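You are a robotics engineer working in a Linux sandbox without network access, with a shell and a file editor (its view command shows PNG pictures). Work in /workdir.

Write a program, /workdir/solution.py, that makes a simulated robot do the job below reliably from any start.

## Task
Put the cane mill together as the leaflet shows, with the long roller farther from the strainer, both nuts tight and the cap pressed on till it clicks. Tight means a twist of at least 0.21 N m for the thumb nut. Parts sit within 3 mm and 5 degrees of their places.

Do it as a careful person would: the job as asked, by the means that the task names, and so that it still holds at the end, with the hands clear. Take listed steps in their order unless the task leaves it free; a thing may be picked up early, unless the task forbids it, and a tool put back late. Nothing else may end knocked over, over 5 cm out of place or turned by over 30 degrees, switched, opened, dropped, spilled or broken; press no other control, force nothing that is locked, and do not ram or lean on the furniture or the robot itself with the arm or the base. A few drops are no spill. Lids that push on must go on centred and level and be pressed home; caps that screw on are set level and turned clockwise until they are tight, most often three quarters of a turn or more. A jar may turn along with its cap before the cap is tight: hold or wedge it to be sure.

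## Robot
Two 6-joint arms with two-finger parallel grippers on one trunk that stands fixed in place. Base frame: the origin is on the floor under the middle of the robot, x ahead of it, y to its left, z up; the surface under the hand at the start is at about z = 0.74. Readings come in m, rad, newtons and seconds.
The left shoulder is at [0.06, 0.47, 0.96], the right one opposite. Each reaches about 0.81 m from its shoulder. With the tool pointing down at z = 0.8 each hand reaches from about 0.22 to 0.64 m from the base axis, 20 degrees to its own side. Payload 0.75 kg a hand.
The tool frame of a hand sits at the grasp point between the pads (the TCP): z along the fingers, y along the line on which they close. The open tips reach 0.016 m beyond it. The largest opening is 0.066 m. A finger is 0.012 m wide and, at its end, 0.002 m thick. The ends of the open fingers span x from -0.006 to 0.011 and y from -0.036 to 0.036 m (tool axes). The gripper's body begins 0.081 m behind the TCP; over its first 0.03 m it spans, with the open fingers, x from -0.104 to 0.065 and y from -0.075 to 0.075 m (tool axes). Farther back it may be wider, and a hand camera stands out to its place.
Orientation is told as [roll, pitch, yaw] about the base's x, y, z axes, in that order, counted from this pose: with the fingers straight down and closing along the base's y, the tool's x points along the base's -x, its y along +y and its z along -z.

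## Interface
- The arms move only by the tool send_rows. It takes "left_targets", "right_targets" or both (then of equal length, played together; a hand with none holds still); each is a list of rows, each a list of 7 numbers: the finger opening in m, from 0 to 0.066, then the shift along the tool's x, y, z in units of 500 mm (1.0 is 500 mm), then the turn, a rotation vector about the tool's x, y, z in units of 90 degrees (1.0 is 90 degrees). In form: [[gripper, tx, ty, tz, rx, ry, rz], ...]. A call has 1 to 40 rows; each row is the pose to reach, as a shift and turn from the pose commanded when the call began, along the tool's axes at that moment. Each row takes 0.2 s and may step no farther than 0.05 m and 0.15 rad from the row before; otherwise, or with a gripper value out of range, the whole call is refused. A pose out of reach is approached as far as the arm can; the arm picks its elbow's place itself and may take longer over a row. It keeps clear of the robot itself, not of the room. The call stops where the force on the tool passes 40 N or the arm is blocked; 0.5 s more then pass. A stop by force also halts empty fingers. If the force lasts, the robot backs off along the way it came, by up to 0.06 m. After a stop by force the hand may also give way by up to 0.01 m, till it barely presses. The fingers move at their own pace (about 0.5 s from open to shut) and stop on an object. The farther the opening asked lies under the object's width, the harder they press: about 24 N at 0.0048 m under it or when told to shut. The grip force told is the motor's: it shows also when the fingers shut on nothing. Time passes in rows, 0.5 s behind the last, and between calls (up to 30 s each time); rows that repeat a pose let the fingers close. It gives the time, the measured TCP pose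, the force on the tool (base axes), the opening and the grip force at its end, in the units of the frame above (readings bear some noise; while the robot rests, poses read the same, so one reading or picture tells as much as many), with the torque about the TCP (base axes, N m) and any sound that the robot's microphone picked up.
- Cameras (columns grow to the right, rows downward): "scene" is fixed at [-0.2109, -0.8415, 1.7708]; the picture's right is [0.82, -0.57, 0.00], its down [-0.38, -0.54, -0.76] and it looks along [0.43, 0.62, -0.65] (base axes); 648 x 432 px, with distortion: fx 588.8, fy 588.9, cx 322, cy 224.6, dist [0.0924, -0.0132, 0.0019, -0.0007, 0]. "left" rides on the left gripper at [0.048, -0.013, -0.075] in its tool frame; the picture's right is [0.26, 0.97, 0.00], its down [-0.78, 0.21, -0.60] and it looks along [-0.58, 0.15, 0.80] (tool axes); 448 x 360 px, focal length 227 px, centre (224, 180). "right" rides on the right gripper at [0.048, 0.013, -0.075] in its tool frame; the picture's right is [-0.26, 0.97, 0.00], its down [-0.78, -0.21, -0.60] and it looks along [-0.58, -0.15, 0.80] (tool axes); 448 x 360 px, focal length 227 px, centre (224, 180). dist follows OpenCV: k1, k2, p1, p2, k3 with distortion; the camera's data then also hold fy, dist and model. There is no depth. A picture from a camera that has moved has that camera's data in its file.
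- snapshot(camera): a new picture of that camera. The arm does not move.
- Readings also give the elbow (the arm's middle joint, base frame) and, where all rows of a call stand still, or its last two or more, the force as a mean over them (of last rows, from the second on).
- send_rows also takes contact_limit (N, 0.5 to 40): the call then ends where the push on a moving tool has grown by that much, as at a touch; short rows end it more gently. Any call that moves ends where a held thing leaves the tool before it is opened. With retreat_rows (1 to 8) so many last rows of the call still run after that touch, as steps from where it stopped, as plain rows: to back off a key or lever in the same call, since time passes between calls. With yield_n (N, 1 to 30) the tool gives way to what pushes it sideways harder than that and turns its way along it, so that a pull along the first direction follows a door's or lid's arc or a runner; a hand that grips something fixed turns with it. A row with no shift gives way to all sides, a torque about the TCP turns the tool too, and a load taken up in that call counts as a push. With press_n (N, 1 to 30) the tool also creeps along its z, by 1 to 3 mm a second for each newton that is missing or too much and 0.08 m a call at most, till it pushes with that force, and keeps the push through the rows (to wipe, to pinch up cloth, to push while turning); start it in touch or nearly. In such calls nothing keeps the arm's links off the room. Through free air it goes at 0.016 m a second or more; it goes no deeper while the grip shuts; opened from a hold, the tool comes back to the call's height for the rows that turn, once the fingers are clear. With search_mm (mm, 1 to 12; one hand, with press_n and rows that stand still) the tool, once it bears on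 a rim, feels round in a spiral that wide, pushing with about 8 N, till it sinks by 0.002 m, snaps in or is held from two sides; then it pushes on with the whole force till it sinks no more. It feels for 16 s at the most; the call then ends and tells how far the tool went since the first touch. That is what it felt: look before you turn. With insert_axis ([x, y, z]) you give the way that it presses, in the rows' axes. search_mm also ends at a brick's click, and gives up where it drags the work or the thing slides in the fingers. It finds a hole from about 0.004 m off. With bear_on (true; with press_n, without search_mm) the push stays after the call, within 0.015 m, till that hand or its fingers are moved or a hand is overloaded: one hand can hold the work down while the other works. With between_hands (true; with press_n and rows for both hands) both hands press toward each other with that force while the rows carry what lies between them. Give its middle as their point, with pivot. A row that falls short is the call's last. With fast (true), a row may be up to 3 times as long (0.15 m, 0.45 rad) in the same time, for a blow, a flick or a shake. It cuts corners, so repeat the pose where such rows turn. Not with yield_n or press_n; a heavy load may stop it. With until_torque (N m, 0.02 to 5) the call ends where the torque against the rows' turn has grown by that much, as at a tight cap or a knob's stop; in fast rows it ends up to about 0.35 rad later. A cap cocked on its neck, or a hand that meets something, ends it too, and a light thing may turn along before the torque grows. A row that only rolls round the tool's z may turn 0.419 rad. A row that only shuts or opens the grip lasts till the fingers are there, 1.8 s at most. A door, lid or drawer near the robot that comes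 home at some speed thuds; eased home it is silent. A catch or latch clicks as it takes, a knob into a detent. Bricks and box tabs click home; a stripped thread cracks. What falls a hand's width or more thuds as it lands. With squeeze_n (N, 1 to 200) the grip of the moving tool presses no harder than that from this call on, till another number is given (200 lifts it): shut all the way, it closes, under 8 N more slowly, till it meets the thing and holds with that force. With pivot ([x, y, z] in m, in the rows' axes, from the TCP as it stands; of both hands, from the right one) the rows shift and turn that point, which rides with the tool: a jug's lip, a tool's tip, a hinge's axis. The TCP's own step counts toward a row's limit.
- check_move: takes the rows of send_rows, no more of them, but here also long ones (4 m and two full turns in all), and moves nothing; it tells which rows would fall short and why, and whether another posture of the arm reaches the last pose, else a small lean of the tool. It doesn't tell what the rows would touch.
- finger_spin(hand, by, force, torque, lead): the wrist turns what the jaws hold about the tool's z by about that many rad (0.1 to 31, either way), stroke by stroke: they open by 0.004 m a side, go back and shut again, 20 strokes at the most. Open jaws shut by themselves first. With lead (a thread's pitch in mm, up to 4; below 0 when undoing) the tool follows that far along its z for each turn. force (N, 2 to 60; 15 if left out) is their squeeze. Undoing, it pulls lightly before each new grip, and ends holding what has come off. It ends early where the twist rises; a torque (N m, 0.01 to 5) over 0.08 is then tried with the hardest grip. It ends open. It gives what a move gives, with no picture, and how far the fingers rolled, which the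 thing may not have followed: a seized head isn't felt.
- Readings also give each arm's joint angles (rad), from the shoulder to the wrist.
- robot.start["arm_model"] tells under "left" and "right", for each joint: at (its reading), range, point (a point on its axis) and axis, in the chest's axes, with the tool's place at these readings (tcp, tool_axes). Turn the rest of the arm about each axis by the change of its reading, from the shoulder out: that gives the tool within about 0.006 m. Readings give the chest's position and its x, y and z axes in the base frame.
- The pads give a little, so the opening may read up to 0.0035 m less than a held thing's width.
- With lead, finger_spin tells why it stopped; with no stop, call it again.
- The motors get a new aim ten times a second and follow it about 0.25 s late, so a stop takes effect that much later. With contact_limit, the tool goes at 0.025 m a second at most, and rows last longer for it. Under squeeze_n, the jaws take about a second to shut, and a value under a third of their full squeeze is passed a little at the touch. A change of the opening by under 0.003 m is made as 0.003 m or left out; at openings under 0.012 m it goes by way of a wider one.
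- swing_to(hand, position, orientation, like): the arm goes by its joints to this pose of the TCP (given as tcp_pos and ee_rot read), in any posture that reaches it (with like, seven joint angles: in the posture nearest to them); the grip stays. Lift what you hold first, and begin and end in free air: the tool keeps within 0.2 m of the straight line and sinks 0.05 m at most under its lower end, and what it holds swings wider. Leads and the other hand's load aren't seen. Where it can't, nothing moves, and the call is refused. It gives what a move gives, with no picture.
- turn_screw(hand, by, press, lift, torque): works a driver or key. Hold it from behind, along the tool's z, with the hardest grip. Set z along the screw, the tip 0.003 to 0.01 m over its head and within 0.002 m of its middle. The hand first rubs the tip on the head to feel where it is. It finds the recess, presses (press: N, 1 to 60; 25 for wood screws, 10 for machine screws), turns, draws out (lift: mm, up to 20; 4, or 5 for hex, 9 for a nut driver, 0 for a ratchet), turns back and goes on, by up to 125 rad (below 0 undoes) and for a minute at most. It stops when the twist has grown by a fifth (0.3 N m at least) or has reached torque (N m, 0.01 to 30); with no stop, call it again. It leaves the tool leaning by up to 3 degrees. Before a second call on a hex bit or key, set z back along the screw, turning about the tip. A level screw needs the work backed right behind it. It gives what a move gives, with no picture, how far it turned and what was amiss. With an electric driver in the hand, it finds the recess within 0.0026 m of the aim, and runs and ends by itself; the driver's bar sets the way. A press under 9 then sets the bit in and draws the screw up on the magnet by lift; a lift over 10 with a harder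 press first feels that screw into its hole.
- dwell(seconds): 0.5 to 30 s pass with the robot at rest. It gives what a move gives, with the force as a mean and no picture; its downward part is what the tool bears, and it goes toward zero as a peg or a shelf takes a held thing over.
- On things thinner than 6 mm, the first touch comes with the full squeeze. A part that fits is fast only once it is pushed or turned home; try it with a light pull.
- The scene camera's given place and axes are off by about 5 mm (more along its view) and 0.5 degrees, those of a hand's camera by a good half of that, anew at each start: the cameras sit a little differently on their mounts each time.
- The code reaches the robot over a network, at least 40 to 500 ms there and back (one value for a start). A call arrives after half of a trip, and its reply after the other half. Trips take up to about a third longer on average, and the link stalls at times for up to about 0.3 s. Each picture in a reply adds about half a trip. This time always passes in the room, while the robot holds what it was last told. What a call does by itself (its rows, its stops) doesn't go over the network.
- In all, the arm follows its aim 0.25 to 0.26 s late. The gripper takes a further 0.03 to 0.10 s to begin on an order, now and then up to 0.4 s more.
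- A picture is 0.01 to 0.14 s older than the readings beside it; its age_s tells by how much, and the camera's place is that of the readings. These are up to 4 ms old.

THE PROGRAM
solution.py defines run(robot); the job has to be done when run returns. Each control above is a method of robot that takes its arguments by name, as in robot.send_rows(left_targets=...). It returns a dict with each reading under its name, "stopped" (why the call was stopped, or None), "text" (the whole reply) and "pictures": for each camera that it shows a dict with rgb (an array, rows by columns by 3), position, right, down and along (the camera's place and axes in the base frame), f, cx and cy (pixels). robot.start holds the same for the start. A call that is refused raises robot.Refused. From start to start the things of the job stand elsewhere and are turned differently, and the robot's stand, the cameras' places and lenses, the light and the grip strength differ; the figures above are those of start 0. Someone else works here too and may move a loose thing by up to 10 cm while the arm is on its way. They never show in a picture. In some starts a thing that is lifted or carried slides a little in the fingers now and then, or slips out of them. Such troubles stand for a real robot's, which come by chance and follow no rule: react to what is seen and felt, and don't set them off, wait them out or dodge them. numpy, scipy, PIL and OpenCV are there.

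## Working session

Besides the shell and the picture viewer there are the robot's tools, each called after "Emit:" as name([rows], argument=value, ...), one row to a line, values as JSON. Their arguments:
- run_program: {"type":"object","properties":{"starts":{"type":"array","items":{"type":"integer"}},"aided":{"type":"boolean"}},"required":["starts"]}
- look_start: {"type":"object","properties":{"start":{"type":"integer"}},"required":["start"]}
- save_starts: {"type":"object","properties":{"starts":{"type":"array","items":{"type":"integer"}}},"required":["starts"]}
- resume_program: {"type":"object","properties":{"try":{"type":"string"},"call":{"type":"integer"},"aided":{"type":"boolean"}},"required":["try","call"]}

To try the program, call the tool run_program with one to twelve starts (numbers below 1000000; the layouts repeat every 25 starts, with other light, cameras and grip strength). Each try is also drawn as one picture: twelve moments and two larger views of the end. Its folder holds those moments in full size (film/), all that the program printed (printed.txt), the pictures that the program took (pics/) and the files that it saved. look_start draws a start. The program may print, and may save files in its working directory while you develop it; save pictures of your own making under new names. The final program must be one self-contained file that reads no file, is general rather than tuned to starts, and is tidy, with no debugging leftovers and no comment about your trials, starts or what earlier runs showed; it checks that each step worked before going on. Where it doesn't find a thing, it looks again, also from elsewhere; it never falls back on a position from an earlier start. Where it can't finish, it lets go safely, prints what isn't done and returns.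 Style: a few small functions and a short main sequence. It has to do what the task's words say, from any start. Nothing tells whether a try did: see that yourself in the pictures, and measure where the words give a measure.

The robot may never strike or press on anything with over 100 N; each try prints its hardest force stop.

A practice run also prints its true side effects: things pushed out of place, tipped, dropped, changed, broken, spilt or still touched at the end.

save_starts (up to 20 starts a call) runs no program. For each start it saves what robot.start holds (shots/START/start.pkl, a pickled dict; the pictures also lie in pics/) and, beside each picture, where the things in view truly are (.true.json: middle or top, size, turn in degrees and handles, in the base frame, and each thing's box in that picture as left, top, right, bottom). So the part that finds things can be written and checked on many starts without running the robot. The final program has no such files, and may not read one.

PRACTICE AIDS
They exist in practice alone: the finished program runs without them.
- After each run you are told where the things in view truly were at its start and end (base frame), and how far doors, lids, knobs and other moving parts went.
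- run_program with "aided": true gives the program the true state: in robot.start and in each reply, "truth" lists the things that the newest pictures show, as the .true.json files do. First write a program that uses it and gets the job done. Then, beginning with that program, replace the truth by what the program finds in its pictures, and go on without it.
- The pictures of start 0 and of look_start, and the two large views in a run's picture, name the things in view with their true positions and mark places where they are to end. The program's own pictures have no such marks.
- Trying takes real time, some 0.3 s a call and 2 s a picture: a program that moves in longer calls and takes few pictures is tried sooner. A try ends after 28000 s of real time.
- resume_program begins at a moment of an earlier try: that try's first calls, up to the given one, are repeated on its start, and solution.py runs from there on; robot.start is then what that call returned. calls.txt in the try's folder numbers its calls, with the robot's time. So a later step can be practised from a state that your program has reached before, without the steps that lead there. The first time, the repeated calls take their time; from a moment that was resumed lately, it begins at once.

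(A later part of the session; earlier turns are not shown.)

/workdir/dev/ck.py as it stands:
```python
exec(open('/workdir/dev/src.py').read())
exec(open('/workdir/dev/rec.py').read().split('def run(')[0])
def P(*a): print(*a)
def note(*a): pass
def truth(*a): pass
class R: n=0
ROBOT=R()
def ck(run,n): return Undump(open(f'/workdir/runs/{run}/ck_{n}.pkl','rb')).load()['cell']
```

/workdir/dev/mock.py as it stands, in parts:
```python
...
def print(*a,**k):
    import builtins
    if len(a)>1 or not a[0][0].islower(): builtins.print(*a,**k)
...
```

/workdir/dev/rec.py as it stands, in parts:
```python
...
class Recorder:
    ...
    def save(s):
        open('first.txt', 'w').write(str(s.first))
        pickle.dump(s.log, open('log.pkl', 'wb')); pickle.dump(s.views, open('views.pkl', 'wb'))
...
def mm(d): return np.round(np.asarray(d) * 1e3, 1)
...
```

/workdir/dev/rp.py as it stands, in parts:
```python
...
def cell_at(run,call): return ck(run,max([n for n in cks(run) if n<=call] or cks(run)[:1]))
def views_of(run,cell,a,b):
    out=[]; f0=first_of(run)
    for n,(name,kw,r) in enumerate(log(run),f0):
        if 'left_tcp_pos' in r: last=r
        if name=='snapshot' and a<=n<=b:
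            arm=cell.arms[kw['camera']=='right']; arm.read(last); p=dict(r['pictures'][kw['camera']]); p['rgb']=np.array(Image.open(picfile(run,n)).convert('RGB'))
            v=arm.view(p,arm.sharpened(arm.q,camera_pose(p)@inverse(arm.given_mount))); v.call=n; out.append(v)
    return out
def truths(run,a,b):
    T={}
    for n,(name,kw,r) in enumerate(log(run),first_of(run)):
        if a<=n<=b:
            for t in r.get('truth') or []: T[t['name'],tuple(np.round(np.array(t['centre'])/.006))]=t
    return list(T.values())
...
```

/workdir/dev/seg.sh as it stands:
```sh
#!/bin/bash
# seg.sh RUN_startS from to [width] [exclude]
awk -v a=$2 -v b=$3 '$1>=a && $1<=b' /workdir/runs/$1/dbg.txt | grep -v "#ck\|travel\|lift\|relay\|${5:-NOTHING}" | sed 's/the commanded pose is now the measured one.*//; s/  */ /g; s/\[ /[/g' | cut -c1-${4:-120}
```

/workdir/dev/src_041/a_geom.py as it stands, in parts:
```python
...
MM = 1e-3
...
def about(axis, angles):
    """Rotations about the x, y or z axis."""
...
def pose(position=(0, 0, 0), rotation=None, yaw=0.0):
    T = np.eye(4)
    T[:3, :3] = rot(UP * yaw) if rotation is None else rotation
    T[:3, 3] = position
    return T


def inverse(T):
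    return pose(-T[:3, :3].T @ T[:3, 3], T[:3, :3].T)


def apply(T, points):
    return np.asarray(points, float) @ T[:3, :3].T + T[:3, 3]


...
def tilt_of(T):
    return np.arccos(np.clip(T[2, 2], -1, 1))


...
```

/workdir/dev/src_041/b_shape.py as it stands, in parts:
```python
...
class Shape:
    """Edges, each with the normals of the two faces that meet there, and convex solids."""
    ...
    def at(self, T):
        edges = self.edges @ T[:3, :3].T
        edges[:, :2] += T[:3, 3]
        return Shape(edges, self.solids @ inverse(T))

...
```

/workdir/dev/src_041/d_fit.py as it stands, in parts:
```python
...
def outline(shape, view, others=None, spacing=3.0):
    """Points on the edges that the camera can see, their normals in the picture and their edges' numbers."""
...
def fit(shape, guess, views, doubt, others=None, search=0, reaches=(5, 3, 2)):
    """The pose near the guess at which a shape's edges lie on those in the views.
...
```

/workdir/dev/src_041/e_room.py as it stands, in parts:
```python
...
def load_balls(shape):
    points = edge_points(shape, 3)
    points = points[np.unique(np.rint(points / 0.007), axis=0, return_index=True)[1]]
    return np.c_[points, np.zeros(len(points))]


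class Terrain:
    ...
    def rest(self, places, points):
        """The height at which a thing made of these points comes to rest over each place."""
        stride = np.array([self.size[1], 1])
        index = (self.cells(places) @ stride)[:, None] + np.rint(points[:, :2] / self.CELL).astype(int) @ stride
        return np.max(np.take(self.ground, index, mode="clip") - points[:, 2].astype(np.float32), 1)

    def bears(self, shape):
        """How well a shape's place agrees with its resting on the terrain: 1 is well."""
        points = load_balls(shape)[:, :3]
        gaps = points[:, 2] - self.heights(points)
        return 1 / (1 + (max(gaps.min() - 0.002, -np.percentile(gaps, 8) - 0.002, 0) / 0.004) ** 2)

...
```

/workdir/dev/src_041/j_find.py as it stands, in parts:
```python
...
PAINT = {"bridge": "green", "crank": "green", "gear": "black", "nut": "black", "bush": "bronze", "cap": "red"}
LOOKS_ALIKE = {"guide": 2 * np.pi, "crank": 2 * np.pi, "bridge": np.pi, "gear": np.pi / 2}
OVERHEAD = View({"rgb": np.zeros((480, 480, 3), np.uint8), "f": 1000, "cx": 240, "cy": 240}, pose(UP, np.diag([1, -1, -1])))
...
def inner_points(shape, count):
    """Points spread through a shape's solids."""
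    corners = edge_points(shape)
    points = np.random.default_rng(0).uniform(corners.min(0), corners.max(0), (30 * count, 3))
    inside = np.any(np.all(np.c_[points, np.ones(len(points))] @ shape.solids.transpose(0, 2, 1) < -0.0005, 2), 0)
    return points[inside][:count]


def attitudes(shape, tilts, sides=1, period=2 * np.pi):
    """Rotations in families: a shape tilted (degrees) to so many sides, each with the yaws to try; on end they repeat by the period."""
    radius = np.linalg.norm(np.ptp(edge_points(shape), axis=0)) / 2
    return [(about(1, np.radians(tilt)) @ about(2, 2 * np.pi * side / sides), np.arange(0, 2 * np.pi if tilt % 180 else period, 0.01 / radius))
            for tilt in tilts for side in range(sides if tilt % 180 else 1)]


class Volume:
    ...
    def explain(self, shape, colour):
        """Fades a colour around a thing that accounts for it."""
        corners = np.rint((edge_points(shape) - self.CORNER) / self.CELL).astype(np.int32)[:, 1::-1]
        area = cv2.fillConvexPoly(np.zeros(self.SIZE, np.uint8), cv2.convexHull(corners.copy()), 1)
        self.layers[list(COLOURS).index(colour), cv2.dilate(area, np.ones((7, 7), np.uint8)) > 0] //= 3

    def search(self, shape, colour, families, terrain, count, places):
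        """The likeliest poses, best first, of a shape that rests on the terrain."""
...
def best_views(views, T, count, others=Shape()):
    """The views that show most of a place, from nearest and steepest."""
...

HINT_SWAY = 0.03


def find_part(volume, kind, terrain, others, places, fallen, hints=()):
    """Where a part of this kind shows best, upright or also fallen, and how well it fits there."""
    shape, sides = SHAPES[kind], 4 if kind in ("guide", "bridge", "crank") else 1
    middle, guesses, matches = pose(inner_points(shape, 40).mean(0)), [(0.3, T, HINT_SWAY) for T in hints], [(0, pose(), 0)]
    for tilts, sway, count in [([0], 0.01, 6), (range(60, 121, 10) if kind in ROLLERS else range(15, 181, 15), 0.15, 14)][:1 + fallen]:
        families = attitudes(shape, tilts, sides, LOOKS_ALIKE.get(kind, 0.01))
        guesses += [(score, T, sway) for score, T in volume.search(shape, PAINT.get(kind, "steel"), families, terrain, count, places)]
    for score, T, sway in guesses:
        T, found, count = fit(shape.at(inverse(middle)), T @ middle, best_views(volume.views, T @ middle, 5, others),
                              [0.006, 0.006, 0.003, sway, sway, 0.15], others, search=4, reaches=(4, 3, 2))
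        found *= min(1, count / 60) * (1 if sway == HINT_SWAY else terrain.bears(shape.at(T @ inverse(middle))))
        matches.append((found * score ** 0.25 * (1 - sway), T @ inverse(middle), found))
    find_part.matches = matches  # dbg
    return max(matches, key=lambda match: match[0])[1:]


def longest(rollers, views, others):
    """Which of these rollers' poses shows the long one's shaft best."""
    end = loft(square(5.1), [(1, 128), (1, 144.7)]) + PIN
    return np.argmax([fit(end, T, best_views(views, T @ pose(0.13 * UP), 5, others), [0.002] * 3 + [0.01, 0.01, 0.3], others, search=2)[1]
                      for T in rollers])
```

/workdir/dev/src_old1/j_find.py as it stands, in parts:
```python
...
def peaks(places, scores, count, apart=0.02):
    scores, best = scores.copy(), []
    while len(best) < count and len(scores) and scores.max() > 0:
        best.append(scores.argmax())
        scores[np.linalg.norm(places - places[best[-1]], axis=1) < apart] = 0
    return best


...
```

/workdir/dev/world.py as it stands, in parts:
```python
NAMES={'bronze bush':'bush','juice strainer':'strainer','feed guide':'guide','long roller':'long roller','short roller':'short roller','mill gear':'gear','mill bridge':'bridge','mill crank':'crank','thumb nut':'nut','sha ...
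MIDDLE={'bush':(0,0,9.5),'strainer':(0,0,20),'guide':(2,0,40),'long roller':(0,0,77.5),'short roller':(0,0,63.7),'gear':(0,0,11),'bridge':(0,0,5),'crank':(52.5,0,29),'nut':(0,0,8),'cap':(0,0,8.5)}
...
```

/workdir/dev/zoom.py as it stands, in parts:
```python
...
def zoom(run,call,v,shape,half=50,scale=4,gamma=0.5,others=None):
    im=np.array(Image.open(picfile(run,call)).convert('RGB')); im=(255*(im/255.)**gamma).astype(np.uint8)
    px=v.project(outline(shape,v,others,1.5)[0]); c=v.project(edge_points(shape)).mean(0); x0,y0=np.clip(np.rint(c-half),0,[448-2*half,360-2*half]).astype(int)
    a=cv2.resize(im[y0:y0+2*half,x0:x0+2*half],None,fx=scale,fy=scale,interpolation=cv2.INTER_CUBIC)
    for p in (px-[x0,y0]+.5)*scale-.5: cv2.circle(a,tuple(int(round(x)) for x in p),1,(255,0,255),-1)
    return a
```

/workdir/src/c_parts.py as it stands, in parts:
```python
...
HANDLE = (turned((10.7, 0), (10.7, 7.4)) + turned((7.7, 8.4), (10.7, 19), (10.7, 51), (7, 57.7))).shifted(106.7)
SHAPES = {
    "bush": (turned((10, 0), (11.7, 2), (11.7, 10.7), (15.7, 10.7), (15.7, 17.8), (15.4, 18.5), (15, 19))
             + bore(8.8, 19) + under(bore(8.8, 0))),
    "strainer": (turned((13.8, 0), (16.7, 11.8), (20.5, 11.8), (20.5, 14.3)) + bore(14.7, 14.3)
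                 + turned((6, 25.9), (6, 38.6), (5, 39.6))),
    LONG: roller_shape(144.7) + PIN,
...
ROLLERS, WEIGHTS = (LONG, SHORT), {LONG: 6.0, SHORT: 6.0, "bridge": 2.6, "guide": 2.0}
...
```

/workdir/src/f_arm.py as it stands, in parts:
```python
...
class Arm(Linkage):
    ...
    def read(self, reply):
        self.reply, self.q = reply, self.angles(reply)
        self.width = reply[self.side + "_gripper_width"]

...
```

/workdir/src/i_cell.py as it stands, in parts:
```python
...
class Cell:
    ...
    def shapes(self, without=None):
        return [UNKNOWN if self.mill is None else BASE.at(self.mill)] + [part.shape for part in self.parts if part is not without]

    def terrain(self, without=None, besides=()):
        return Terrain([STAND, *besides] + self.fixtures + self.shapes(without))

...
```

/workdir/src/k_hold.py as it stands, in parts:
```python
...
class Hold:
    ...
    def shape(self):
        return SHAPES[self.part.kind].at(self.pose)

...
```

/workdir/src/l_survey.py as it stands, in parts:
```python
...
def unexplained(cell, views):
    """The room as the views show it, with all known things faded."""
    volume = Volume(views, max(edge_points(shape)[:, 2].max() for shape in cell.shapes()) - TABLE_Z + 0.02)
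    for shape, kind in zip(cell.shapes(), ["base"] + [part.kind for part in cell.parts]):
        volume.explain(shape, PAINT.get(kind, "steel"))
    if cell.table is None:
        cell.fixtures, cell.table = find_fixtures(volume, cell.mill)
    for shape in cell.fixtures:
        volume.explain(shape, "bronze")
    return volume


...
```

```bash
cd /workdir; cat src/n_nuts.py src/o_main.py dev/rp.py dev/aid.py dev/x21.py
```

```text
# ---------------------------------------------------------------- turning the nuts down

LEAD, NUT_OPENING = 1.25 * MM / (2 * np.pi), 0.042
STROKE_STEP, FIRM_TWIST, TIGHT_TWIST = 0.1, 0.3, 0.42
STROKE_TILTS = (0, 15, 22, 30, 38, 45)


def longest_run(flags):
    bounds = np.flatnonzero(np.diff(np.r_[0, flags, 0])).reshape(-1, 2)
    return slice(*max(bounds, key=np.diff, default=(0, 0)))


def plan_stroke(cell, nut):
    """The arm that can make the longest clockwise stroke round a nut, and its tool poses in the nut's frame."""
    terrain, choices = cell.terrain(nut), []
    for arm, tilt in itertools.product(cell.arms, np.radians(STROKE_TILTS)):
        x, y, _ = arm.outward(nut.pose) @ nut.pose[:3, :3]
        pad, height = PAD * [tilt > 0, 1, 1], 0.0055 + 0.005 * (np.cos(tilt) + np.sin(tilt))
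        tools = np.array([pose(height * UP - axes @ pad, axes) for axes in aimed(np.arctan2(y, x) - np.arange(-2.8, 2.8, STROKE_STEP), tilt)])
        stroke = tools[longest_run(merits(arm, terrain, raised(nut.pose, 0.003) @ tools, NUT_OPENING, 0.01) > 0.15)]
        choices.append((len(stroke) - 6 * tilt, arm, stroke))
    _, arm, stroke = max(choices, key=lambda choice: choice[0] if len(choice[2]) > 3 else -99)
    if len(stroke) <= 3:
        raise Setback("the nut is out of reach")
    return arm, stroke


def is_tight(twists):
    """Whether the twists read so far (N m) end high, over what friction in the joints makes them read anyway."""
    risen = twists - max(np.median(twists), 0.06)
    return twists[-1] > TIGHT_TWIST or np.all(risen[-3:] > 0.25) or np.sum(twists[-14:] > FIRM_TWIST) >= 6


class Tightening:
    """Turns a nut down its post: in long strokes while it is high, then in short steps, reading the twist."""

    def __init__(self, cell, nut):
        self.cell, self.nut, (self.arm, self.stroke) = cell, nut, plan_stroke(cell, nut)
        self.at, self.last = len(self.stroke) // 2, len(self.stroke) - 1
        P(' stroke', self.arm.side, len(self.stroke), 'tilt %.0f' % np.degrees(np.pi - tilt_of(self.stroke[0])))  # dbg
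        cell.use(self.arm)
        cell.travel(self.arm, raised(nut.pose, THREAD + 0.025) @ self.stroke[self.at], cell.terrain())
        self.measure()

    def measure(self):
        """Looks at the nut. Its height is counted from the turns made, unless it is seen to be quite another."""
        nut, planned = self.nut, self.nut.pose
        self.place, T = inspect(self.cell, self.arm, nut)
        nut.pose, height = planned, (T - self.place)[2, 3]
        if height > THREAD + 0.004:
            nut.pose, nut.seat = raised(planned, height), None
            raise Setback("the nut is not on its thread")
        if abs(height + 0.0013 - nut.height) > 0.003:
            nut.height = max(height, 0)

    def tool_at(self, index):
        return raised(self.place, max(self.nut.height, 0)) @ self.stroke[index]

    def swing(self, end, **options):
        way = 1 if end > self.at else -1
        path, self.at = [self.arm.readings_for(self.tool_at(index)) for index in range(self.at, end + way, way)[1:]], end
        self.arm.follow(path, pace=0.95, **options)

    def let_go(self):
        self.arm.grip(NUT_OPENING, 1)
        self.arm.relax()

    def regrip(self):
        self.let_go()
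        self.swing(0)
        for _ in range(5):
            if np.linalg.norm(difference(self.arm.tool @ pose(PAD), self.tool_at(0) @ pose(PAD))[:3]) < 0.0025:
                break
            self.arm.nudge(self.tool_at(0), leeway=(0.008, 0.05))
        self.arm.grip(0, 1)
        if not 0.025 < self.arm.width < 0.033:
            raise Setback("the fingers missed the nut")

    def turn(self, steps):
        """Turns the nut by at most so many steps. Gives the twist (N m) at the end."""
        if self.at == self.last or self.arm.opening > 0:
            self.regrip()
        first, steps = self.at, min(steps, self.last - self.at)
        try:
            self.swing(first + steps, free=False, **({"until_torque": 0.2} if steps > 2 else {}))
            twist = self.arm.reply[self.arm.side + "_wrist_torque"][2]
        except Setback:
            self.at = int(np.argmax(np.sum(self.stroke[:, :3, :3] * (inverse(self.place) @ self.arm.tool)[:3, :3], (1, 2))))
            twist = FIRM_TWIST
            self.let_go()
        self.nut.height -= (self.at - first) * STROKE_STEP * LEAD
        P(' turned', steps, mm(self.nut.height), 'w', mm(self.arm.width), mm(difference(self.arm.tool, self.tool_at(self.at))[:3]), twist)  # dbg
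        return twist

    def run(self):
        """Turns till the twist is high, or till the pads slip over the lobes, having twisted as hard as they can."""
        twists = np.zeros(1)
        self.arm.glide(self.tool_at(self.at), NUT_OPENING)
        while not is_tight(twists) and self.nut.height > -0.002:
            free_run = int((self.nut.height / LEAD - 1.8) / STROKE_STEP)
            twists = np.r_[twists, self.turn(1 if twists[-6:].max() > FIRM_TWIST - 0.04 else max(free_run, 2))]
        tight = self.nut.height > -0.002
        self.nut.height = max(self.nut.height, 0)
        self.let_go()
        self.arm.follow(self.arm.column(self.arm.q)[1:3], OPEN)
        self.measure()
        if not tight or self.nut.height > 0.002:
            raise Setback("the nut is not tight yet")


# ---------------------------------------------------------------- the job

MOST_ACTIONS, MOST_SETBACKS = 20, 7


def rehearse(cell, plan):
    """Where the hand sees the mill before it takes a part that will hide the seat."""
    if plan.part.kind != "bridge" and not (plan.part.kind in KEYED and cell.setbacks >= 1):
        return cell.mill
    cell.travel(plan.arm, raised(plan.goal @ plan.tool, plan.seat.gates[0] + 0.01 * (plan.part.kind in KEYED)), cell.terrain())
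    seen = cell.sight_mill(view := plan.arm.look(), cell.mill)
    cell.sight_shafts(view, seen)
    return seen


def carry(cell, plan):
    """Takes a part to its seat, or to a spot on the way there."""
    P('=====', plan.part.kind, plan.arm.side, 'seat' if plan.seat else 'RELAY', 'score %.2f' % plan.score, 'w', mm(plan.grip.width), 'from', mm(plan.start[:3, 3]), 'tilts', [round(180 - np.degrees(tilt_of(T @ plan.tool))) for T in (plan.start, plan.goal)], 't', plan.arm.reply['time_s'])  # dbg
    cell.use(plan.arm)
    seen = rehearse(cell, plan) if plan.seat else None
    hold = take(cell, plan)
    if hold and plan.seat:
        Insertion(hold, plan.seat, seen).run()
    elif hold:
        hold.put_down(turns_of(plan.part.kind, plan.goal))


def secure(cell, part):
    if part.kind == "nut":
        Tightening(cell, part).run()
    elif part.kind in ("bush", "crank", "cap"):
        press_home(cell, part)
    else:
        check_seated(cell, part)


def free_hand(cell):
    """Puts down what is still in the fingers, or forgets what has left them."""
    arm = cell.busy
    if cell.hold and cell.hold.firm:
        arm.relax()
        cell.hold.put_down()
    elif cell.hold:
        cell.lose(cell.hold.part)
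        arm.burden, cell.hold = 0.0, None
    if arm.opening == 0:
        arm.grip(min(arm.width + 0.01, OPEN))
    arm.relax()


def recover(cell, seat):
    """Looks where things went wrong. A part that has fallen into its seat counts as put there."""
    place = cell.busy.tool[:3, 3]
    free_hand(cell)
    look_about(cell, place, None if cell.occupant(seat) else seat)
    for part in [] if cell.occupant(seat) else cell.loose(seat.kind):
        T = min(cell.goals(seat), key=lambda goal: np.linalg.norm(difference(goal, part.pose)))
        gap = difference(part.pose, T)
        if np.linalg.norm(gap[:2]) < 0.004 and gap[2] < (0.016 if seat.kind in (*PRESSES, "nut") else 0.003) and np.linalg.norm(gap[3:5]) < 0.25:
            part.pose, part.seat = T, seat


def advance(cell, seat):
    """Does the next thing toward filling a seat. Tells when it is done."""
    if cell.area is None:
        survey(cell)
    elif part := cell.occupant(seat):
        secure(cell, part)
        return True
    elif cell.loose(seat.kind):
        carry(cell, plan_ahead(cell, seat) or choose(cell, seat))
    else:
        identify(cell, sum((look_round(cell, arm) for arm in cell.arms), []), seat)
        if not cell.loose(seat.kind):
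            raise Setback(f"the {seat.kind} is nowhere to be seen")
    return False


def fill(cell, seat):
    """Tells whether the seat got filled."""
    cell.setbacks, troubled = 0, False
    for _ in range(MOST_ACTIONS):
        try:
            if troubled and cell.area is not None:
                recover(cell, seat)
            troubled = False
            if advance(cell, seat):
                return True
        except Setback as trouble:
            print(f"{seat.kind}: {trouble}")
            P('SETBACK', trouble)  # dbg
            cell.setbacks, troubled = cell.setbacks + 1, True
            if cell.setbacks > MOST_SETBACKS:
                break
    return False


def withdraw(cell):
    for _ in range(3):
        try:
            free_hand(cell)
            return cell.park(cell.busy)
        except Setback as trouble:
            print(f"withdrawing: {trouble}")


def run(robot):
    cell, left = Cell(robot), list(SEATS)
    while left and fill(cell, left[0]):
        left.pop(0)
    withdraw(cell)
    print("Not done: " + ", ".join(seat.kind for seat in left) if left else "The mill is put together.")
exec(open('/workdir/dev/zoom.py').read()); exec(open('/workdir/dev/ck.py').read().split('\n',1)[1]); exec(open('/workdir/dev/world.py').read())
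from PIL import Image
@functools.cache
def log(run): return pickle.load(open(f'/workdir/runs/{run}/log.pkl','rb'))
def first_of(run): return int(open(f'/workdir/runs/{run}/first.txt').read())
def cks(run): return sorted(int(f.split('_')[-1][:-4]) for f in glob.glob(f'/workdir/runs/{run}/ck_*.pkl'))
def cell_at(run,call): return ck(run,max([n for n in cks(run) if n<=call] or cks(run)[:1]))
def views_of(run,cell,a,b):
    out=[]; f0=first_of(run)
    for n,(name,kw,r) in enumerate(log(run),f0):
        if 'left_tcp_pos' in r: last=r
        if name=='snapshot' and a<=n<=b:
            arm=cell.arms[kw['camera']=='right']; arm.read(last); p=dict(r['pictures'][kw['camera']]); p['rgb']=np.array(Image.open(picfile(run,n)).convert('RGB'))
            v=arm.view(p,arm.sharpened(arm.q,camera_pose(p)@inverse(arm.given_mount))); v.call=n; out.append(v)
    return out
def truths(run,a,b):
    T={}
    for n,(name,kw,r) in enumerate(log(run),first_of(run)):
        if a<=n<=b:
            for t in r.get('truth') or []: T[t['name'],tuple(np.round(np.array(t['centre'])/.006))]=t
    return list(T.values())
def judge(part,tr):
    c=apply(part.pose,np.array(MIDDLE[part.kind])*MM); T=[t for t in tr if NAMES.get(t['name'])==part.kind]
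    if not T: return part.kind[:5]+':?'
    t=min(T,key=lambda t:np.linalg.norm(c-t['centre'])); a=np.degrees(tilt_of(part.pose))
    return '%s:%.0f'%(part.kind[:5],1e3*np.linalg.norm(c-t['centre']))+('(t%.0f/%d)'%(a,t['tilt']) if a>4 or t['tilt']>4 else '')
def note(what, arm, v, kind, T, f, c):
    ROBOT.views.append(dict(what=what, call=getattr(v, 'call', ROBOT.n), side=arm.side, q=v.q, camera=v.camera, mount=arm.mount, errors=arm.errors, width=arm.width, kind=kind, T=T, f=f,
                            placed=[(p.kind, inverse(c.mill) @ p.pose) for p in c.parts if p.seat]))
def truth(part, near=None):
    T = [t for t in ROBOT.truth if NAMES.get(t['name']) == part.kind]
    if T:
        t = min(T, key=lambda t: np.linalg.norm(t['centre'] - (part.pose if near is None else near)[:3, 3])); P('  TRUTH', t['centre'], t['yaw'], t.get('tilt'), t['foot_top_z'])
class TimeUp(Exception): pass
def job(robot, minutes, setbacks=4, last=len(SEATS)):
    global MOST_SETBACKS, advance
    MOST_SETBACKS = setbacks; t0 = time.time(); st = resumed(); cell, first = (st['cell'], st['k']) if st else (Cell(robot), 0); plain = advance
    def advance(cell, seat):
        if time.time() - t0 > 60 * minutes or os.path.exists('/workdir/dev/stop'): raise TimeUp
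        if cell.area is not None: checkpoint('%d real %.0f' % (SEATS.index(seat), time.time() - t0), cell=cell, k=SEATS.index(seat)); robot.save()
        return plain(cell, seat)
    try:
        for k in range(first, last):
            if not fill(cell, SEATS[k]): print('FAILED', k, SEATS[k].kind); break
        else: print('ALL DONE')
    except TimeUp: print('time up at', k)
    withdraw(cell)
def experiment(r): job(r, 95)
```

```bash
cd /workdir; cat src/e_room.py; cat dev/zoom.py | head -30; cat dev/t6.py; dev/seg.sh 041_start16 425 490 200 | head -50
```

```text
# ---------------------------------------------------------------- the gripper and the room around it (mm)

FINGER = np.array([[16, -1.2, 8.8, 0, 1.4], [0, -7.5, 12.2, 1, 8.5], [-20, -15, 16.5, 3, 18],
                   [-32, -20, 20, 4.5, 23], [-44, -25, 29, 6, 28], [-70, -22, 22, 6, 28]])


def box_points(low, high, spacing, radius):
    axes = [np.linspace(a, b, int(np.ceil((b - a) / spacing)) + 1) for a, b in zip(low, high)]
    points = np.stack(np.meshgrid(*axes), -1).reshape(-1, 3)
    points = points[np.any((points == low) | (points == high), 1)]
    return np.c_[points, np.full(len(points), radius)]


def finger_balls(z, spacing, radius):
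    _, x0, x1, y0, y1 = (np.interp(-z, -FINGER[:, 0], column) for column in FINGER.T)
    balls = box_points([x0, y0, z], [x1, y1, z], spacing, radius)
    return balls[(balls[:, 0] == x0) | (balls[:, 0] == x1) | (balls[:, 1] == y0) | (balls[:, 1] == y1)]


FINGER_BALLS = np.concatenate([finger_balls(z, 6, 0) for z in (11, 5, -1, -8)]
                              + [finger_balls(z, 10, 1.5) for z in (-16, -24, -32, -40, -48, -58)]) * MM
BODY_BALLS = np.concatenate([
    box_points([-15, -70, -94], [17, 70, -76], 14, 9), box_points([-98, -13, -120], [-30, 13, -95], 14, 13),
    box_points([30, -3, -80], [40, 3, -78], 10, 6), box_points([49, -14, -82], [57, 14, -77], 9, 11),
    [[0, 0, z, 38] for z in range(-110, -211, -20)]]) * MM


def gripper_balls(opening):
    """Balls (x, y, z, radius) that cover the gripper but for the very tips."""
    finger = FINGER_BALLS + [0, opening / 2, 0, 0]
    return np.r_[finger, finger * [1, -1, 1, 1], BODY_BALLS]


def finger_mask(view, opening):
    mask = np.zeros(view.mask.shape, np.uint8)
    corners = FINGER[:, [[1, 3, 0], [1, 4, 0], [2, 3, 0], [2, 4, 0]]] * MM + [0, opening / 2, 0]
    for side in (1, -1):
        pixels = np.rint(view.project(corners * [1, side, 1])).astype(np.int32)
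        for low, high in zip(pixels, pixels[1:]):
            cv2.fillConvexPoly(mask, cv2.convexHull(np.r_[low, high]), 1)
    return cv2.dilate(mask, np.ones((5, 5), np.uint8)) > 0


def edge_points(shape, count=1):
    a, b = shape.edges[:, :1], shape.edges[:, 1:2]
    return (a + (b - a) * (np.arange(count) / count)[:, None]).reshape(-1, 3)


def load_balls(shape):
    points = edge_points(shape, 3)
    points = points[np.unique(np.rint(points / 0.007), axis=0, return_index=True)[1]]
    return np.c_[points, np.zeros(len(points))]


class Terrain:
    """The heights of what stands on the table. A way that is free at its foot is free all the way up."""
    CELL, RINGS = 0.0015, np.array([0, 1, 2, 3, 4, 6, 8, 11, 15, 20, 26, 33, 42])

    def __init__(self, shapes, corner=(0.05, -0.72), size=(570, 960)):
        self.corner, self.size = np.array(corner), np.array(size)
        self.ground = np.full(size, TABLE_Z, np.float32)
        for shape in shapes:
            self.stamp(self.ground, shape)

    def layers(self):
        """The greatest height within each ring around each cell."""
        heights, layers = self.ground, np.zeros((*self.size, len(self.RINGS)), np.float32)
        for ring in range(self.RINGS[-1] + 1):
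            layers[..., self.RINGS == ring] = heights[..., None]
            heights = cv2.dilate(heights, cv2.getStructuringElement(cv2.MORPH_RECT if ring % 2 else cv2.MORPH_CROSS, (3, 3)))
        return layers

    def cells(self, points):
        return np.clip(np.rint((points[..., :2] - self.corner) / self.CELL), 0, self.size - 1).astype(int)

    def heights(self, points):
        return self.ground[tuple(self.cells(points).T)]

    def rest(self, places, points):
        """The height at which a thing made of these points comes to rest over each place."""
        stride = np.array([self.size[1], 1])
        index = (self.cells(places) @ stride)[:, None] + np.rint(points[:, :2] / self.CELL).astype(int) @ stride
        return np.max(np.take(self.ground, index, mode="clip") - points[:, 2].astype(np.float32), 1)

    def bears(self, shape):
        """How well a shape's place agrees with its resting on the terrain: 1 is well."""
        points = load_balls(shape)[:, :3]
        gaps = points[:, 2] - self.heights(points)
        return 1 / (1 + (max(gaps.min() - 0.002, -np.percentile(gaps, 8) - 0.002, 0) / 0.004) ** 2)

    def stamp(self, heights, shape):
        points = edge_points(shape, 6)
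        cells = self.cells(points)
        np.maximum.at(heights, tuple(cells.T), points[:, 2])
        (i0, j0), (i1, j1) = cells.min(0), cells.max(0) + 1
        grid = np.stack(np.mgrid[i0:i1, j0:j1], -1) * self.CELL + self.corner
        for planes in shape.solids:
            slope = np.where(abs(planes[:, 2]) < 1e-6, 1e-6, planes[:, 2])
            levels = (self.CELL / 2 - grid @ planes[:, :2].T - planes[:, 3]) / slope
            top, bottom = levels[..., slope > 0].min(-1), levels[..., slope < 0].max(-1)
            heights[i0:i1, j0:j1] = np.maximum(heights[i0:i1, j0:j1], np.where(top > bottom, top - self.CELL / 2, 0))

    def gaps(self, points):
        cells = self.cells(points)
        above = points[..., 2:].astype(np.float32) - self.layers[cells[..., 0], cells[..., 1]]
        beside = (np.r_[0, self.RINGS[:-1] + 0.5] * self.CELL).astype(np.float32)
        return np.sqrt((np.maximum(above, 0) ** 2 + beside ** 2).min(-1)) + np.minimum(above[..., 0], 0)

    def clearance(self, poses, balls):
        """The least gap (m) between the terrain and the balls, with their frame in each of these poses."""
        return np.concatenate([(self.gaps(balls[:, :3] @ T[:, :3, :3].transpose(0, 2, 1) + T[:, None, :3, 3]) - balls[:, 3]).min(-1)
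                               for T in np.array_split(poses, 1 + len(poses) // 60)])
exec(open('/workdir/dev/show.py').read().split("if __name__")[0])
def noted(run,call,what):
    n=[v for v in pickle.load(open(f'/workdir/runs/{run}/views.pkl','rb')) if v['call']==call and v['what']==what][0]
    v=load(picfile(run,call),False); v.camera=n['camera']; v.mask=finger_mask(v,n['width']); return n,v
def zoom(run,call,v,shape,half=50,scale=4,gamma=0.5,others=None):
    im=np.array(Image.open(picfile(run,call)).convert('RGB')); im=(255*(im/255.)**gamma).astype(np.uint8)
    px=v.project(outline(shape,v,others,1.5)[0]); c=v.project(edge_points(shape)).mean(0); x0,y0=np.clip(np.rint(c-half),0,[448-2*half,360-2*half]).astype(int)
    a=cv2.resize(im[y0:y0+2*half,x0:x0+2*half],None,fx=scale,fy=scale,interpolation=cv2.INTER_CUBIC)
    for p in (px-[x0,y0]+.5)*scale-.5: cv2.circle(a,tuple(int(round(x)) for x in p),1,(255,0,255),-1)
    return a
exec(open('/workdir/dev/rp.py').read())
fs=[]
def P(*a):
    if a[0]==' found' and (a[1]=='nut' or a[2]): fs.append((a[1][:5],a[2],a[3]))
for run in sys.argv[1:]:
    n=cks(run)[0]; cell=ck(run,n); views=views_of(run,cell,0,n)[:32]; cell.parts=[]; cell.table=None; fs.clear()
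    def look_closely(cell,arm,middle,ch): return best_views(views,pose(middle),5)
    identify(cell,views); tr=truths(run,0,n)
    print(run,cell.missing(),' '.join(judge(p,tr) for p in cell.parts),fs,flush=True)
430 STOPPED the arm fell short ["left hand out of reach, approached as far as the arm can: row 5 (row 5: the arm would meet the robot's body; short by 0.023 m and 0.0 rad)"]
431 recheck mill [-1.2 0.1 1.3 0.4 3.7 3.3] f 0.65 2156
431 found bush False f 0.34 [285.4 405.4 734.3] 0
431 found bush False f 0.34 [285.4 405.4 734.3] 0
431 found bush True f 0.62 [286.2 407. 760.8] 172
431 ===== bush left RELAY score 0.91 w 23.4 from [286.2 407. 760.8] tilts [38, 45] t 1143.1
435 see [-0.4 0.4 0.7 78.4 -104. 11.4] f 0.65
437 see [0.1 -0. -0.8 3.2 -1.2 1.2] f 0.59
438 grasp err [-0. 0.6 -0.1 0.3 -0.4 9.7]
438 TRUTH [0.283, 0.407, 0.749] 121.0 180 [0.74, 0.759]
441 hand [0.1 -0.6 -1.2 -4.1 -14.2 -3.3] f 0.67 w 21.9
441 goal merit 1.02
445 hand [0.5 -0.2 -0.2 1.3 -35.3 0.1] f 0.68 w 21.9
447 put down [295. 394.1 755.7] [0.5 -1.1 0.4 -1.8 -1. -4.4]
465 STOPPED the arm fell short ["left hand out of reach, approached as far as the arm can: row 8 (row 8: the arm would meet the robot's body; short by 0.008 m and 0.0 rad)"]
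466 recheck mill [-1.5 0. 2.3 -0.3 1.6 5.8] f 0.62 2530
466 found bush False f 0.38 [292.5 407.7 742.3] 0
466 found bush False f 0.38 [292.5 407.7 742.3] 0
466 found bush True f 0.38 [292.5 407.7 742.3] 0
483 STOPPED the arm fell short ["left hand out of reach, approached as far as the arm can: row 7 (row 7: the arm would meet the robot's body; short by 0.01 m and 0.0 rad)"]
484 closer f 0.40 [292.6 407.7 741.8] 0
484 found bush True f 0.59 [428.5 503.3 768.9] 57
```

```bash
cd /workdir; cat > dev/t7.py <<'E'
exec(open('/workdir/dev/rp.py').read())
def P(*a): pass
run,a,b,kind=sys.argv[1],int(sys.argv[2]),int(sys.argv[3]),sys.argv[4]
cell=cell_at(run,a); views=views_of(run,cell,a,b); tr=[t for t in truths(run,a,b) if NAMES.get(t['name'])==kind]
print(len(views),[(t['centre'],t['tilt'],t['yaw']) for t in tr]); print([(p.kind,mm(p.pose[:3,3]),bool(p.seat)) for p in cell.parts if p.kind==kind])
x,y=float(sys.argv[5]),float(sys.argv[6])
cell.parts=[p for p in cell.parts if not(p.kind==kind and np.linalg.norm(p.pose[:2,3]-[x,y])<.04)]
t0=time.time(); volume=unexplained(cell,views)
T,f=find_part(volume,kind,cell.terrain(),sum(cell.shapes(),Shape()),cell.table,True); print(time.time()-t0)
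for s,T,f in sorted(find_part.matches,key=lambda m:-m[0])[:8]: print('%.2f f %.2f'%(s,f),mm(apply(T,np.array(MIDDLE[kind])*MM)),round(np.degrees(tilt_of(T))),round(np.degrees(np.arctan2(T[1,2],T[0,2]))))
T=max(find_part.matches,key=lambda m:m[0])[1]
if len(sys.argv)>7: T=pose([x,y,.755])
vs=best_views(views,pose([x,y,.755]),5)
Image.fromarray(np.hstack([zoom(run,v.call,v,SHAPES[kind].at(T),30,5,.7) for v in vs])).save('/workdir/v/a.png')
E
python dev/t7.py 041_start16 448 484 bush .29 .40
```

```text
10 [([0.42, 0.227, 0.796], 0, 5.0), ([0.29, 0.404, 0.755], 81, 6.0), ([0.42, 0.173, 0.796], 0, -43.0), ([0.421, 0.227, 0.885], 0, 66.0), ([0.29, 0.406, 0.755], 90, -3.0)]
[('bush', array([422.5, 171.5, 787. ]), True), ('bush', array([422.8, 225.5, 875.9]), True), ('bush', array([422.8, 225.5, 787. ]), True), ('bush', array([286.2, 407. , 760.8]), False)]
2.8667309284210205
0.55 f 0.85 [376.8 -43.7 756. ] 92 -166
0.50 f 0.82 [380.8 -59.5 756.8] 90 12
0.44 f 0.74 [380.9 -60.4 755.6] 90 -165
0.33 f 0.40 [292.6 407.7 751.3] 0 -167
0.30 f 0.43 [291.2 407.2 753.2] 22 18
0.30 f 0.47 [374.6 -36.8 755.7] 88 17
0.29 f 0.43 [293.3 406.6 752.2] 12 122
0.28 f 0.41 [290.8 408.8 754.3] 25 -24
```

View /workdir/v/a.png

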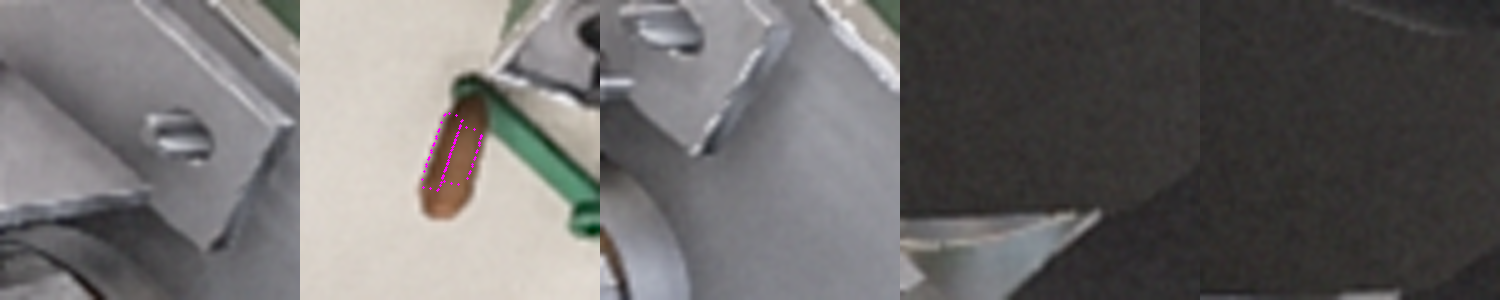

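```bash
cd /workdir; cat > dev/t8.py <<'E'
exec(open('/workdir/dev/rp.py').read())
def P(*a): pass
run,a,b,kind='041_start16',448,484,'bush'
cell=cell_at(run,a); views=views_of(run,cell,a,b)
cell.parts=[p for p in cell.parts if not(p.kind==kind and not p.seat)]
others=sum(cell.shapes(),Shape()); shape=SHAPES[kind]; middle=pose(inner_points(shape,40).mean(0))
vs=best_views(views,pose([.29,.406,.755]),5,others); res=[]
for yaw in np.arange(0,360,15):
    T=pose([.292,.407,.7557],about(2,np.radians(yaw))@about(1,np.pi/2))
    T,f,c=fit(shape.at(inverse(middle)),T,vs,[.006,.006,.003,.15,.15,.15],others,search=4,reaches=(4,3,2)); res.append((f,yaw,T@inverse(middle),c))
res.sort(key=lambda r:-r[0])
for f,yaw,T,c in res[:6]: print('%.2f'%f,yaw,mm(T[:3,3]),round(np.degrees(tilt_of(T))),round(np.degrees(np.arctan2(T[1,2],T[0,2]))),c,cell.terrain().bears(shape.at(T)))
T=res[0][2]
Image.fromarray(np.hstack([zoom(run,v.call,v,shape.at(T),30,5,.7) for v in vs])).save('/workdir/v/a.png')
volume=unexplained(cell,views)
for s,T in volume.search(shape,'bronze',attitudes(shape,range(15,181,15),1,.01),cell.terrain(),14,cell.table): print('%.2f'%s,mm(apply(T,[0,0,.0095])),round(np.degrees(tilt_of(T))),round(np.degrees(np.arctan2(T[1,2],T[0,2]))))
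E
python dev/t8.py
```

```text
0.67 75 [291.9 394.8 756.8] 91 86 295 1.0
0.66 105 [292.2 394.8 757. ] 91 87 296 1.0
0.66 90 [292.1 394.8 756.9] 91 87 298 1.0
0.64 60 [291.8 394.8 756.6] 91 86 296 1.0
0.43 255 [289.5 414.4 757. ] 92 -96 303 1.0
0.42 270 [289.1 414.5 756.2] 91 -93 308 1.0
0.44 [293.6 405.6 751.8] 15 119
0.44 [289.5 406.6 751.8] 15 24
0.44 [289.5 409.1 753.2] 30 -28
0.43 [293.  404.3 752.1] 165 71
0.43 [293.3 410.4 753.2] 30 -123
0.39 [294.5 401.8 752.1] 165 0
0.37 [295.5 407.8 752.1] 165 -170
0.36 [292.3 405.9 755. ] 150 -75
0.33 [376.6 -41.7 755.7] 90 -170
0.31 [375.5 -36.5 755.7] 90 24
0.26 [381.4 -60.2 755.7] 90 0
0.25 [382.6 -65.7 755.7] 90 -170
0.24 [364.6  12.3 795. ] 90 -170
0.20 [364.1  17.8 794.9] 105 0
```

View /workdir/v/a.png

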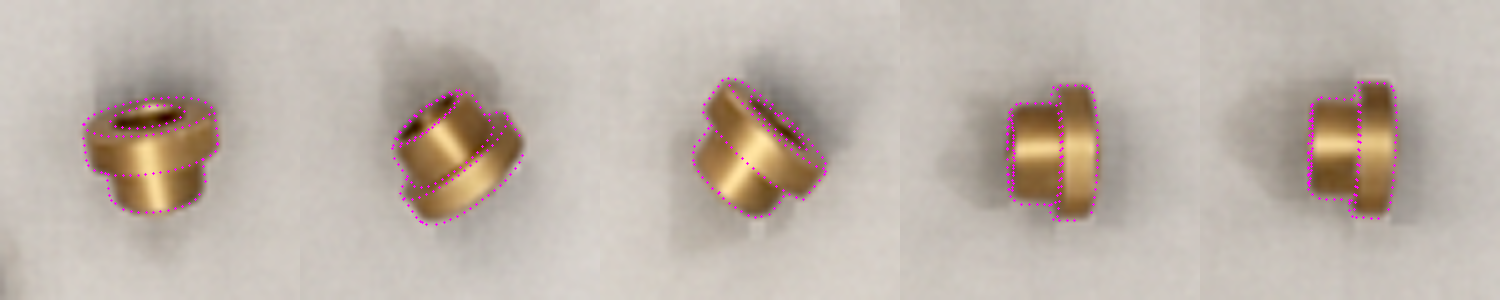

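```bash
cd /workdir; cat dev/ed.py; python - <<'E'
import sys; sys.path.insert(0,'dev')
from ed import sub
s=open('src/j_find.py').read()
a=s.index('HINT_SWAY = 0.03'); b=s.index('def longest(')
s=s[:a]+'''HINT_SWAY = 0.03
TUMBLES = [about(2, yaw) @ about(1, tilt) for tilt, count in ((0, 1), (1, 6), (np.pi / 2, 10), (2.1, 6), (np.pi, 1))
           for yaw in np.arange(count) * 2 * np.pi / count]


def find_part(volume, kind, terrain, others, places, fallen, hints=()):
    """Where a part of this kind shows best, upright or also fallen, and how well it fits there."""
    middle = inner_points(SHAPES[kind], 40).mean(0)
    shape, sides = SHAPES[kind].at(pose(-middle)), 4 if kind in ("guide", "bridge", "crank") else 1

    def match(score, guess, sway):
        views = best_views(volume.views, guess, 5, others)
        T, found, count = fit(shape, guess, views, [0.006, 0.006, 0.003, sway, sway, 0.15], others, search=4, reaches=(4, 3, 2))
        witnesses = sum(len(outline(shape.at(T), view, others)[0]) >= 8 for view in views)
        found *= min(1, count / 60, witnesses / 2) * (1 if sway == HINT_SWAY else terrain.bears(shape.at(T)))
        return found * score ** 0.25 * (1 - sway), score, T, found

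    matches = [(0, 0, pose(), 0)] + [match(0.3, T @ pose(middle), HINT_SWAY) for T in hints]
    for tilts, sway, count in [([0], 0.01, 6), (range(60, 121, 10) if kind in ROLLERS else range(15, 181, 15), 0.15, 14)][:1 + fallen]:
        families = attitudes(shape, tilts, sides, LOOKS_ALIKE.get(kind, 0.01))
        matches += [match(score, T, sway) for score, T in volume.search(shape, PAINT.get(kind, "steel"), families, terrain, count, places)]
    if fallen and kind in COMPACT:
        merits, scores, poses, _ = map(np.array, zip(*matches))
        for best, R in itertools.product(peaks(poses[:, :3, 3], merits, 3), TUMBLES):
            height = terrain.rest(poses[[best], :3, 3], load_balls(shape)[:, :3] @ R.T)[0]
            matches.append(match(scores[best], pose([*poses[best, :2, 3], height], R), 0.15))
    find_part.matches = [(m[0], m[2] @ pose(-middle), m[3]) for m in matches]  # dbg
    *_, T, found = max(matches, key=lambda result: result[0])
    return T @ pose(-middle), found


'''+s[b:]
s=s.replace('''LOOKS_ALIKE = {''','''COMPACT = ("bush", "strainer", "nut", "gear", "cap")
LOOKS_ALIKE = {''')
open('src/j_find.py','w').write(s)
s=open('src/l_survey.py').read()
s=s.replace('''    for shape in cell.fixtures:
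        volume.explain(shape, "bronze")''','''    for shape in cell.fixtures + [HANDLE.at(part.pose) for part in cell.parts if part.kind == "crank"]:
        volume.explain(shape, "bronze")''')
open('src/l_survey.py','w').write(s)
E
head -12 dev/show.py; python dev/t7.py 041_start16 448 484 bush .29 .40; dev/seg.sh 041_start8 560 660 170 "STOPPED|TRUTH|hand \["; dev/seg.sh 041_start20 440 660 170 "STOPPED|TRUTH|hand \[" | grep -E "=====|found|closer|put down|SETB|see "
```

```text
def sub(f,a,b):
    f='/workdir/src/'+f+'.py' if '/' not in f else f
    s=open(f).read(); assert s.count(a)==1,(f,a,s.count(a)); open(f,'w').write(s.replace(a,b))
# python dev/show.py RUN_startS CALL[,CALL..] [what] : overlays of the noted fits
import sys,pickle,glob
exec(open('/workdir/dev/src.py').read())
exec(open('/workdir/dev/cal.py').read().split("from scipy.optimize import least_squares")[1])
import json
@functools.cache
def picmap(run):
    import os
    L=pickle.load(open(f'/workdir/runs/{run}/log.pkl','rb')); calls=[n for n,l in enumerate(L) if l[0]=='snapshot']
    files=sorted(glob.glob(f'/workdir/runs/{run}/pics/*.png'),key=lambda f:int(os.path.basename(f).split('_')[0]))
    first=int(open(f'/workdir/runs/{run}/first.txt').read()) if os.path.exists(f'/workdir/runs/{run}/first.txt') else 0
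    return dict(zip([c+first for c in calls],files[-len(calls):]))
10 [([0.42, 0.227, 0.796], 0, 5.0), ([0.29, 0.404, 0.755], 81, 6.0), ([0.42, 0.173, 0.796], 0, -43.0), ([0.421, 0.227, 0.885], 0, 66.0), ([0.29, 0.406, 0.755], 90, -3.0)]
[('bush', array([422.5, 171.5, 787. ]), True), ('bush', array([422.8, 225.5, 875.9]), True), ('bush', array([422.8, 225.5, 787. ]), True), ('bush', array([286.2, 407. , 760.8]), False)]
8.072973251342773
0.59 f 0.91 [376.8 -44.1 755.7] 89 11
0.55 f 0.85 [376.8 -43.7 756. ] 92 -166
0.54 f 0.87 [376.6 -42.9 755.2] 88 12
0.54 f 0.84 [376.9 -44.2 755.4] 92 -168
0.48 f 0.67 [292.7 404.3 756.5] 91 87
0.47 f 0.66 [292.6 404.3 756.3] 91 86
0.44 f 0.74 [380.9 -60.4 755.6] 90 -165
0.39 f 0.61 [378.5 -49.3 759.3] 106 12
561 recheck mill [-0.9 -0.2 1.3 0.6 -0.6 1.7] f 0.73 916
561 ===== nut right RELAY score 0.83 w 30.0 from [476.9 -197.4 759.9] tilts [46, 45] t 1480.6
564 see [0.3 -0.8 -0.5 -4.5 2.7 45.4] f 0.68
566 see [-0.1 0.2 0.1 -3.3 3.1 -3.3] f 0.57
569 grasp err [-1.3 -1.5 -2. 5.1 14.3 -5.2]
569 TRUTH [0.477, -0.196, 0.748] -71.0 0 [0.74, 0.756]
572 hand [-0.7 -1.2 -0.5 7.1 -19.2 -4.7] f 0.59 w 27.7
572 goal merit 0.16
578 put down [467.3 -198.4 754.6] [-0.5 -0.1 -1. 0.8 -1.3 2.4]
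595 recheck mill [-0.8 -0.3 1.6 0.5 -1.6 0.3] f 0.71 834
595 found nut False f 0.39 [475. -206.6 735.4] 0
595 found nut False f 0.39 [475. -206.6 735.4] 0
595 found nut True f 0.50 [470.3 -203. 762.1] 158
611 closer f 0.46 [471.6 -202.6 756.5] 142
611 found nut True f 0.42 [366.6 4.5 812.4] 95
622 closer f 0.42 [373.6 24.7 787.4] 6
632 recheck mill [-0.9 -1.7 2.3 -1.2 -1. 7.9] f 0.66 882
632 found nut False f 0.39 [475. -206.6 735.4] 0
632 found nut False f 0.39 [475. -206.6 735.4] 0
632 found nut True f 0.52 [484.5 -216.7 746.4] 59
648 closer f 0.49 [481.3 -212.1 745.5] 40
648 ===== nut right seat score 1.59 w 30.0 from [481.3 -212.1 745.5] tilts [20, 20] t 1754.9
652 see [-11.1 8.9 14.4 -2345.9 855.8 -1859.2] f 0.44
652 ===== nut right seat score 0.84 w 30.0 from [470.2 -203.2 759.9] tilts [53, 90] t 1776.9
655 see [7.6 -6.1 -13.8 -2348.4 906.8 -1841.7] f 0.46
655 ===== nut right seat score 1.64 w 30.0 from [477.8 -209.3 746.1] tilts [18, 20] t 1787.0
658 see [-7.2 5.4 15.8 2403.2 -978.8 1763.3] f 0.46
658 ===== nut right RELAY score 0.91 w 30.0 from [470.5 -203.9 762. ] tilts [27, 30] t 1797.1
442 ===== nut left RELAY score 0.91 w 30.0 from [398.4 289.7 760.6] tilts [29, 45] t 1057.4
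446 see [0.1 1.4 -0.1 -43.2 127.2 -70.9] f 0.87
448 see [-0.8 -0.8 -0.9 3.5 9.6 3.4] f 0.74
458 put down [409. 286.3 754.6] [1. 0.3 1. -1. 2.2 1.8]
476 found nut False f 0.09 [413. 282.3 743.5] 0
476 found nut False f 0.09 [413. 282.3 743.5] 0
476 found nut True f 0.46 [412.8 284.2 761. ] 150
492 closer f 0.46 [413.9 272.3 761. ] 129
492 found nut True f 0.20 [502.4 87.5 873.9] 88
499 found nut False f 0.09 [413. 282.3 743.5] 0
499 found nut False f 0.09 [413. 282.3 743.5] 0
499 found nut True f 0.46 [412.8 284.2 761. ] 150
515 closer f 0.48 [413.1 283.1 761.1] 127
515 found nut True f 0.48 [260.5 69.8 757.1] 102
531 closer f 0.00 [0. 0. 0.] 0
531 ===== nut right RELAY score 0.60 w 30.0 from [652.5 -121. 738.5] tilts [40, 40] t 1354.7
536 see [1.2 0.5 21.7 -3099.7 -494.8 -2.9] f 0.82
536 ===== nut right RELAY score 0.55 w 30.0 from [653.7 -120.5 760.2] tilts [45, 45] t 1466.9
539 see [-0.6 -1.2 -0.2 0.4 -1.9 -1. ] f 0.81
541 see [0.3 0.1 0.5 0.2 -1.8 2.4] f 0.79
550 put down [416.7 -137.3 754.6] [0.5 1.3 1. 2.9 1.7 -0.7]
567 found nut False f 0.38 [466.3 -23.4 803.3] 0
567 found nut False f 0.38 [466.3 -23.4 803.3] 0
567 found nut False f 0.38 [466.3 -23.4 803.3] 0
567 found nut False f 0.38 [466.3 -23.4 803.3] 0
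567 found nut True f 0.52 [400.5 -126.8 759.7] 122
583 closer f 0.50 [400.4 -126.6 759.8] 122
583 found nut True f 0.45 [482.7 -20.5 793.2] 50
597 closer f 0.40 [484.1 -15.7 795.3] 70
597 found nut True f 0.43 [476.7 27. 842.5] 84
608 closer f 0.34 [477.6 -22.5 793.1] 25
624 found nut False f 0.34 [556.7 -339.2 755.4] 0
624 found nut False f 0.34 [556.7 -339.2 755.4] 0
624 found nut True f 0.39 [499.1 24.5 881.2] 110
635 closer f 0.35 [474.2 -7.2 795.9] 31
635 found nut True f 0.34 [374.6 -590.9 756.4] 90
651 closer f 0.00 [0. 0. 0.] 0
651 ===== nut right RELAY score 0.82 w 30.0 from [400.4 -126.6 759.8] tilts [13, 45] t 1837.3
654 see [0.1 0.1 -1.1 -79.3 12.2 18.3] f 0.57
656 see [0.2 0.3 -0.5 -49.7 -3.8 -1.1] f 0.57
```

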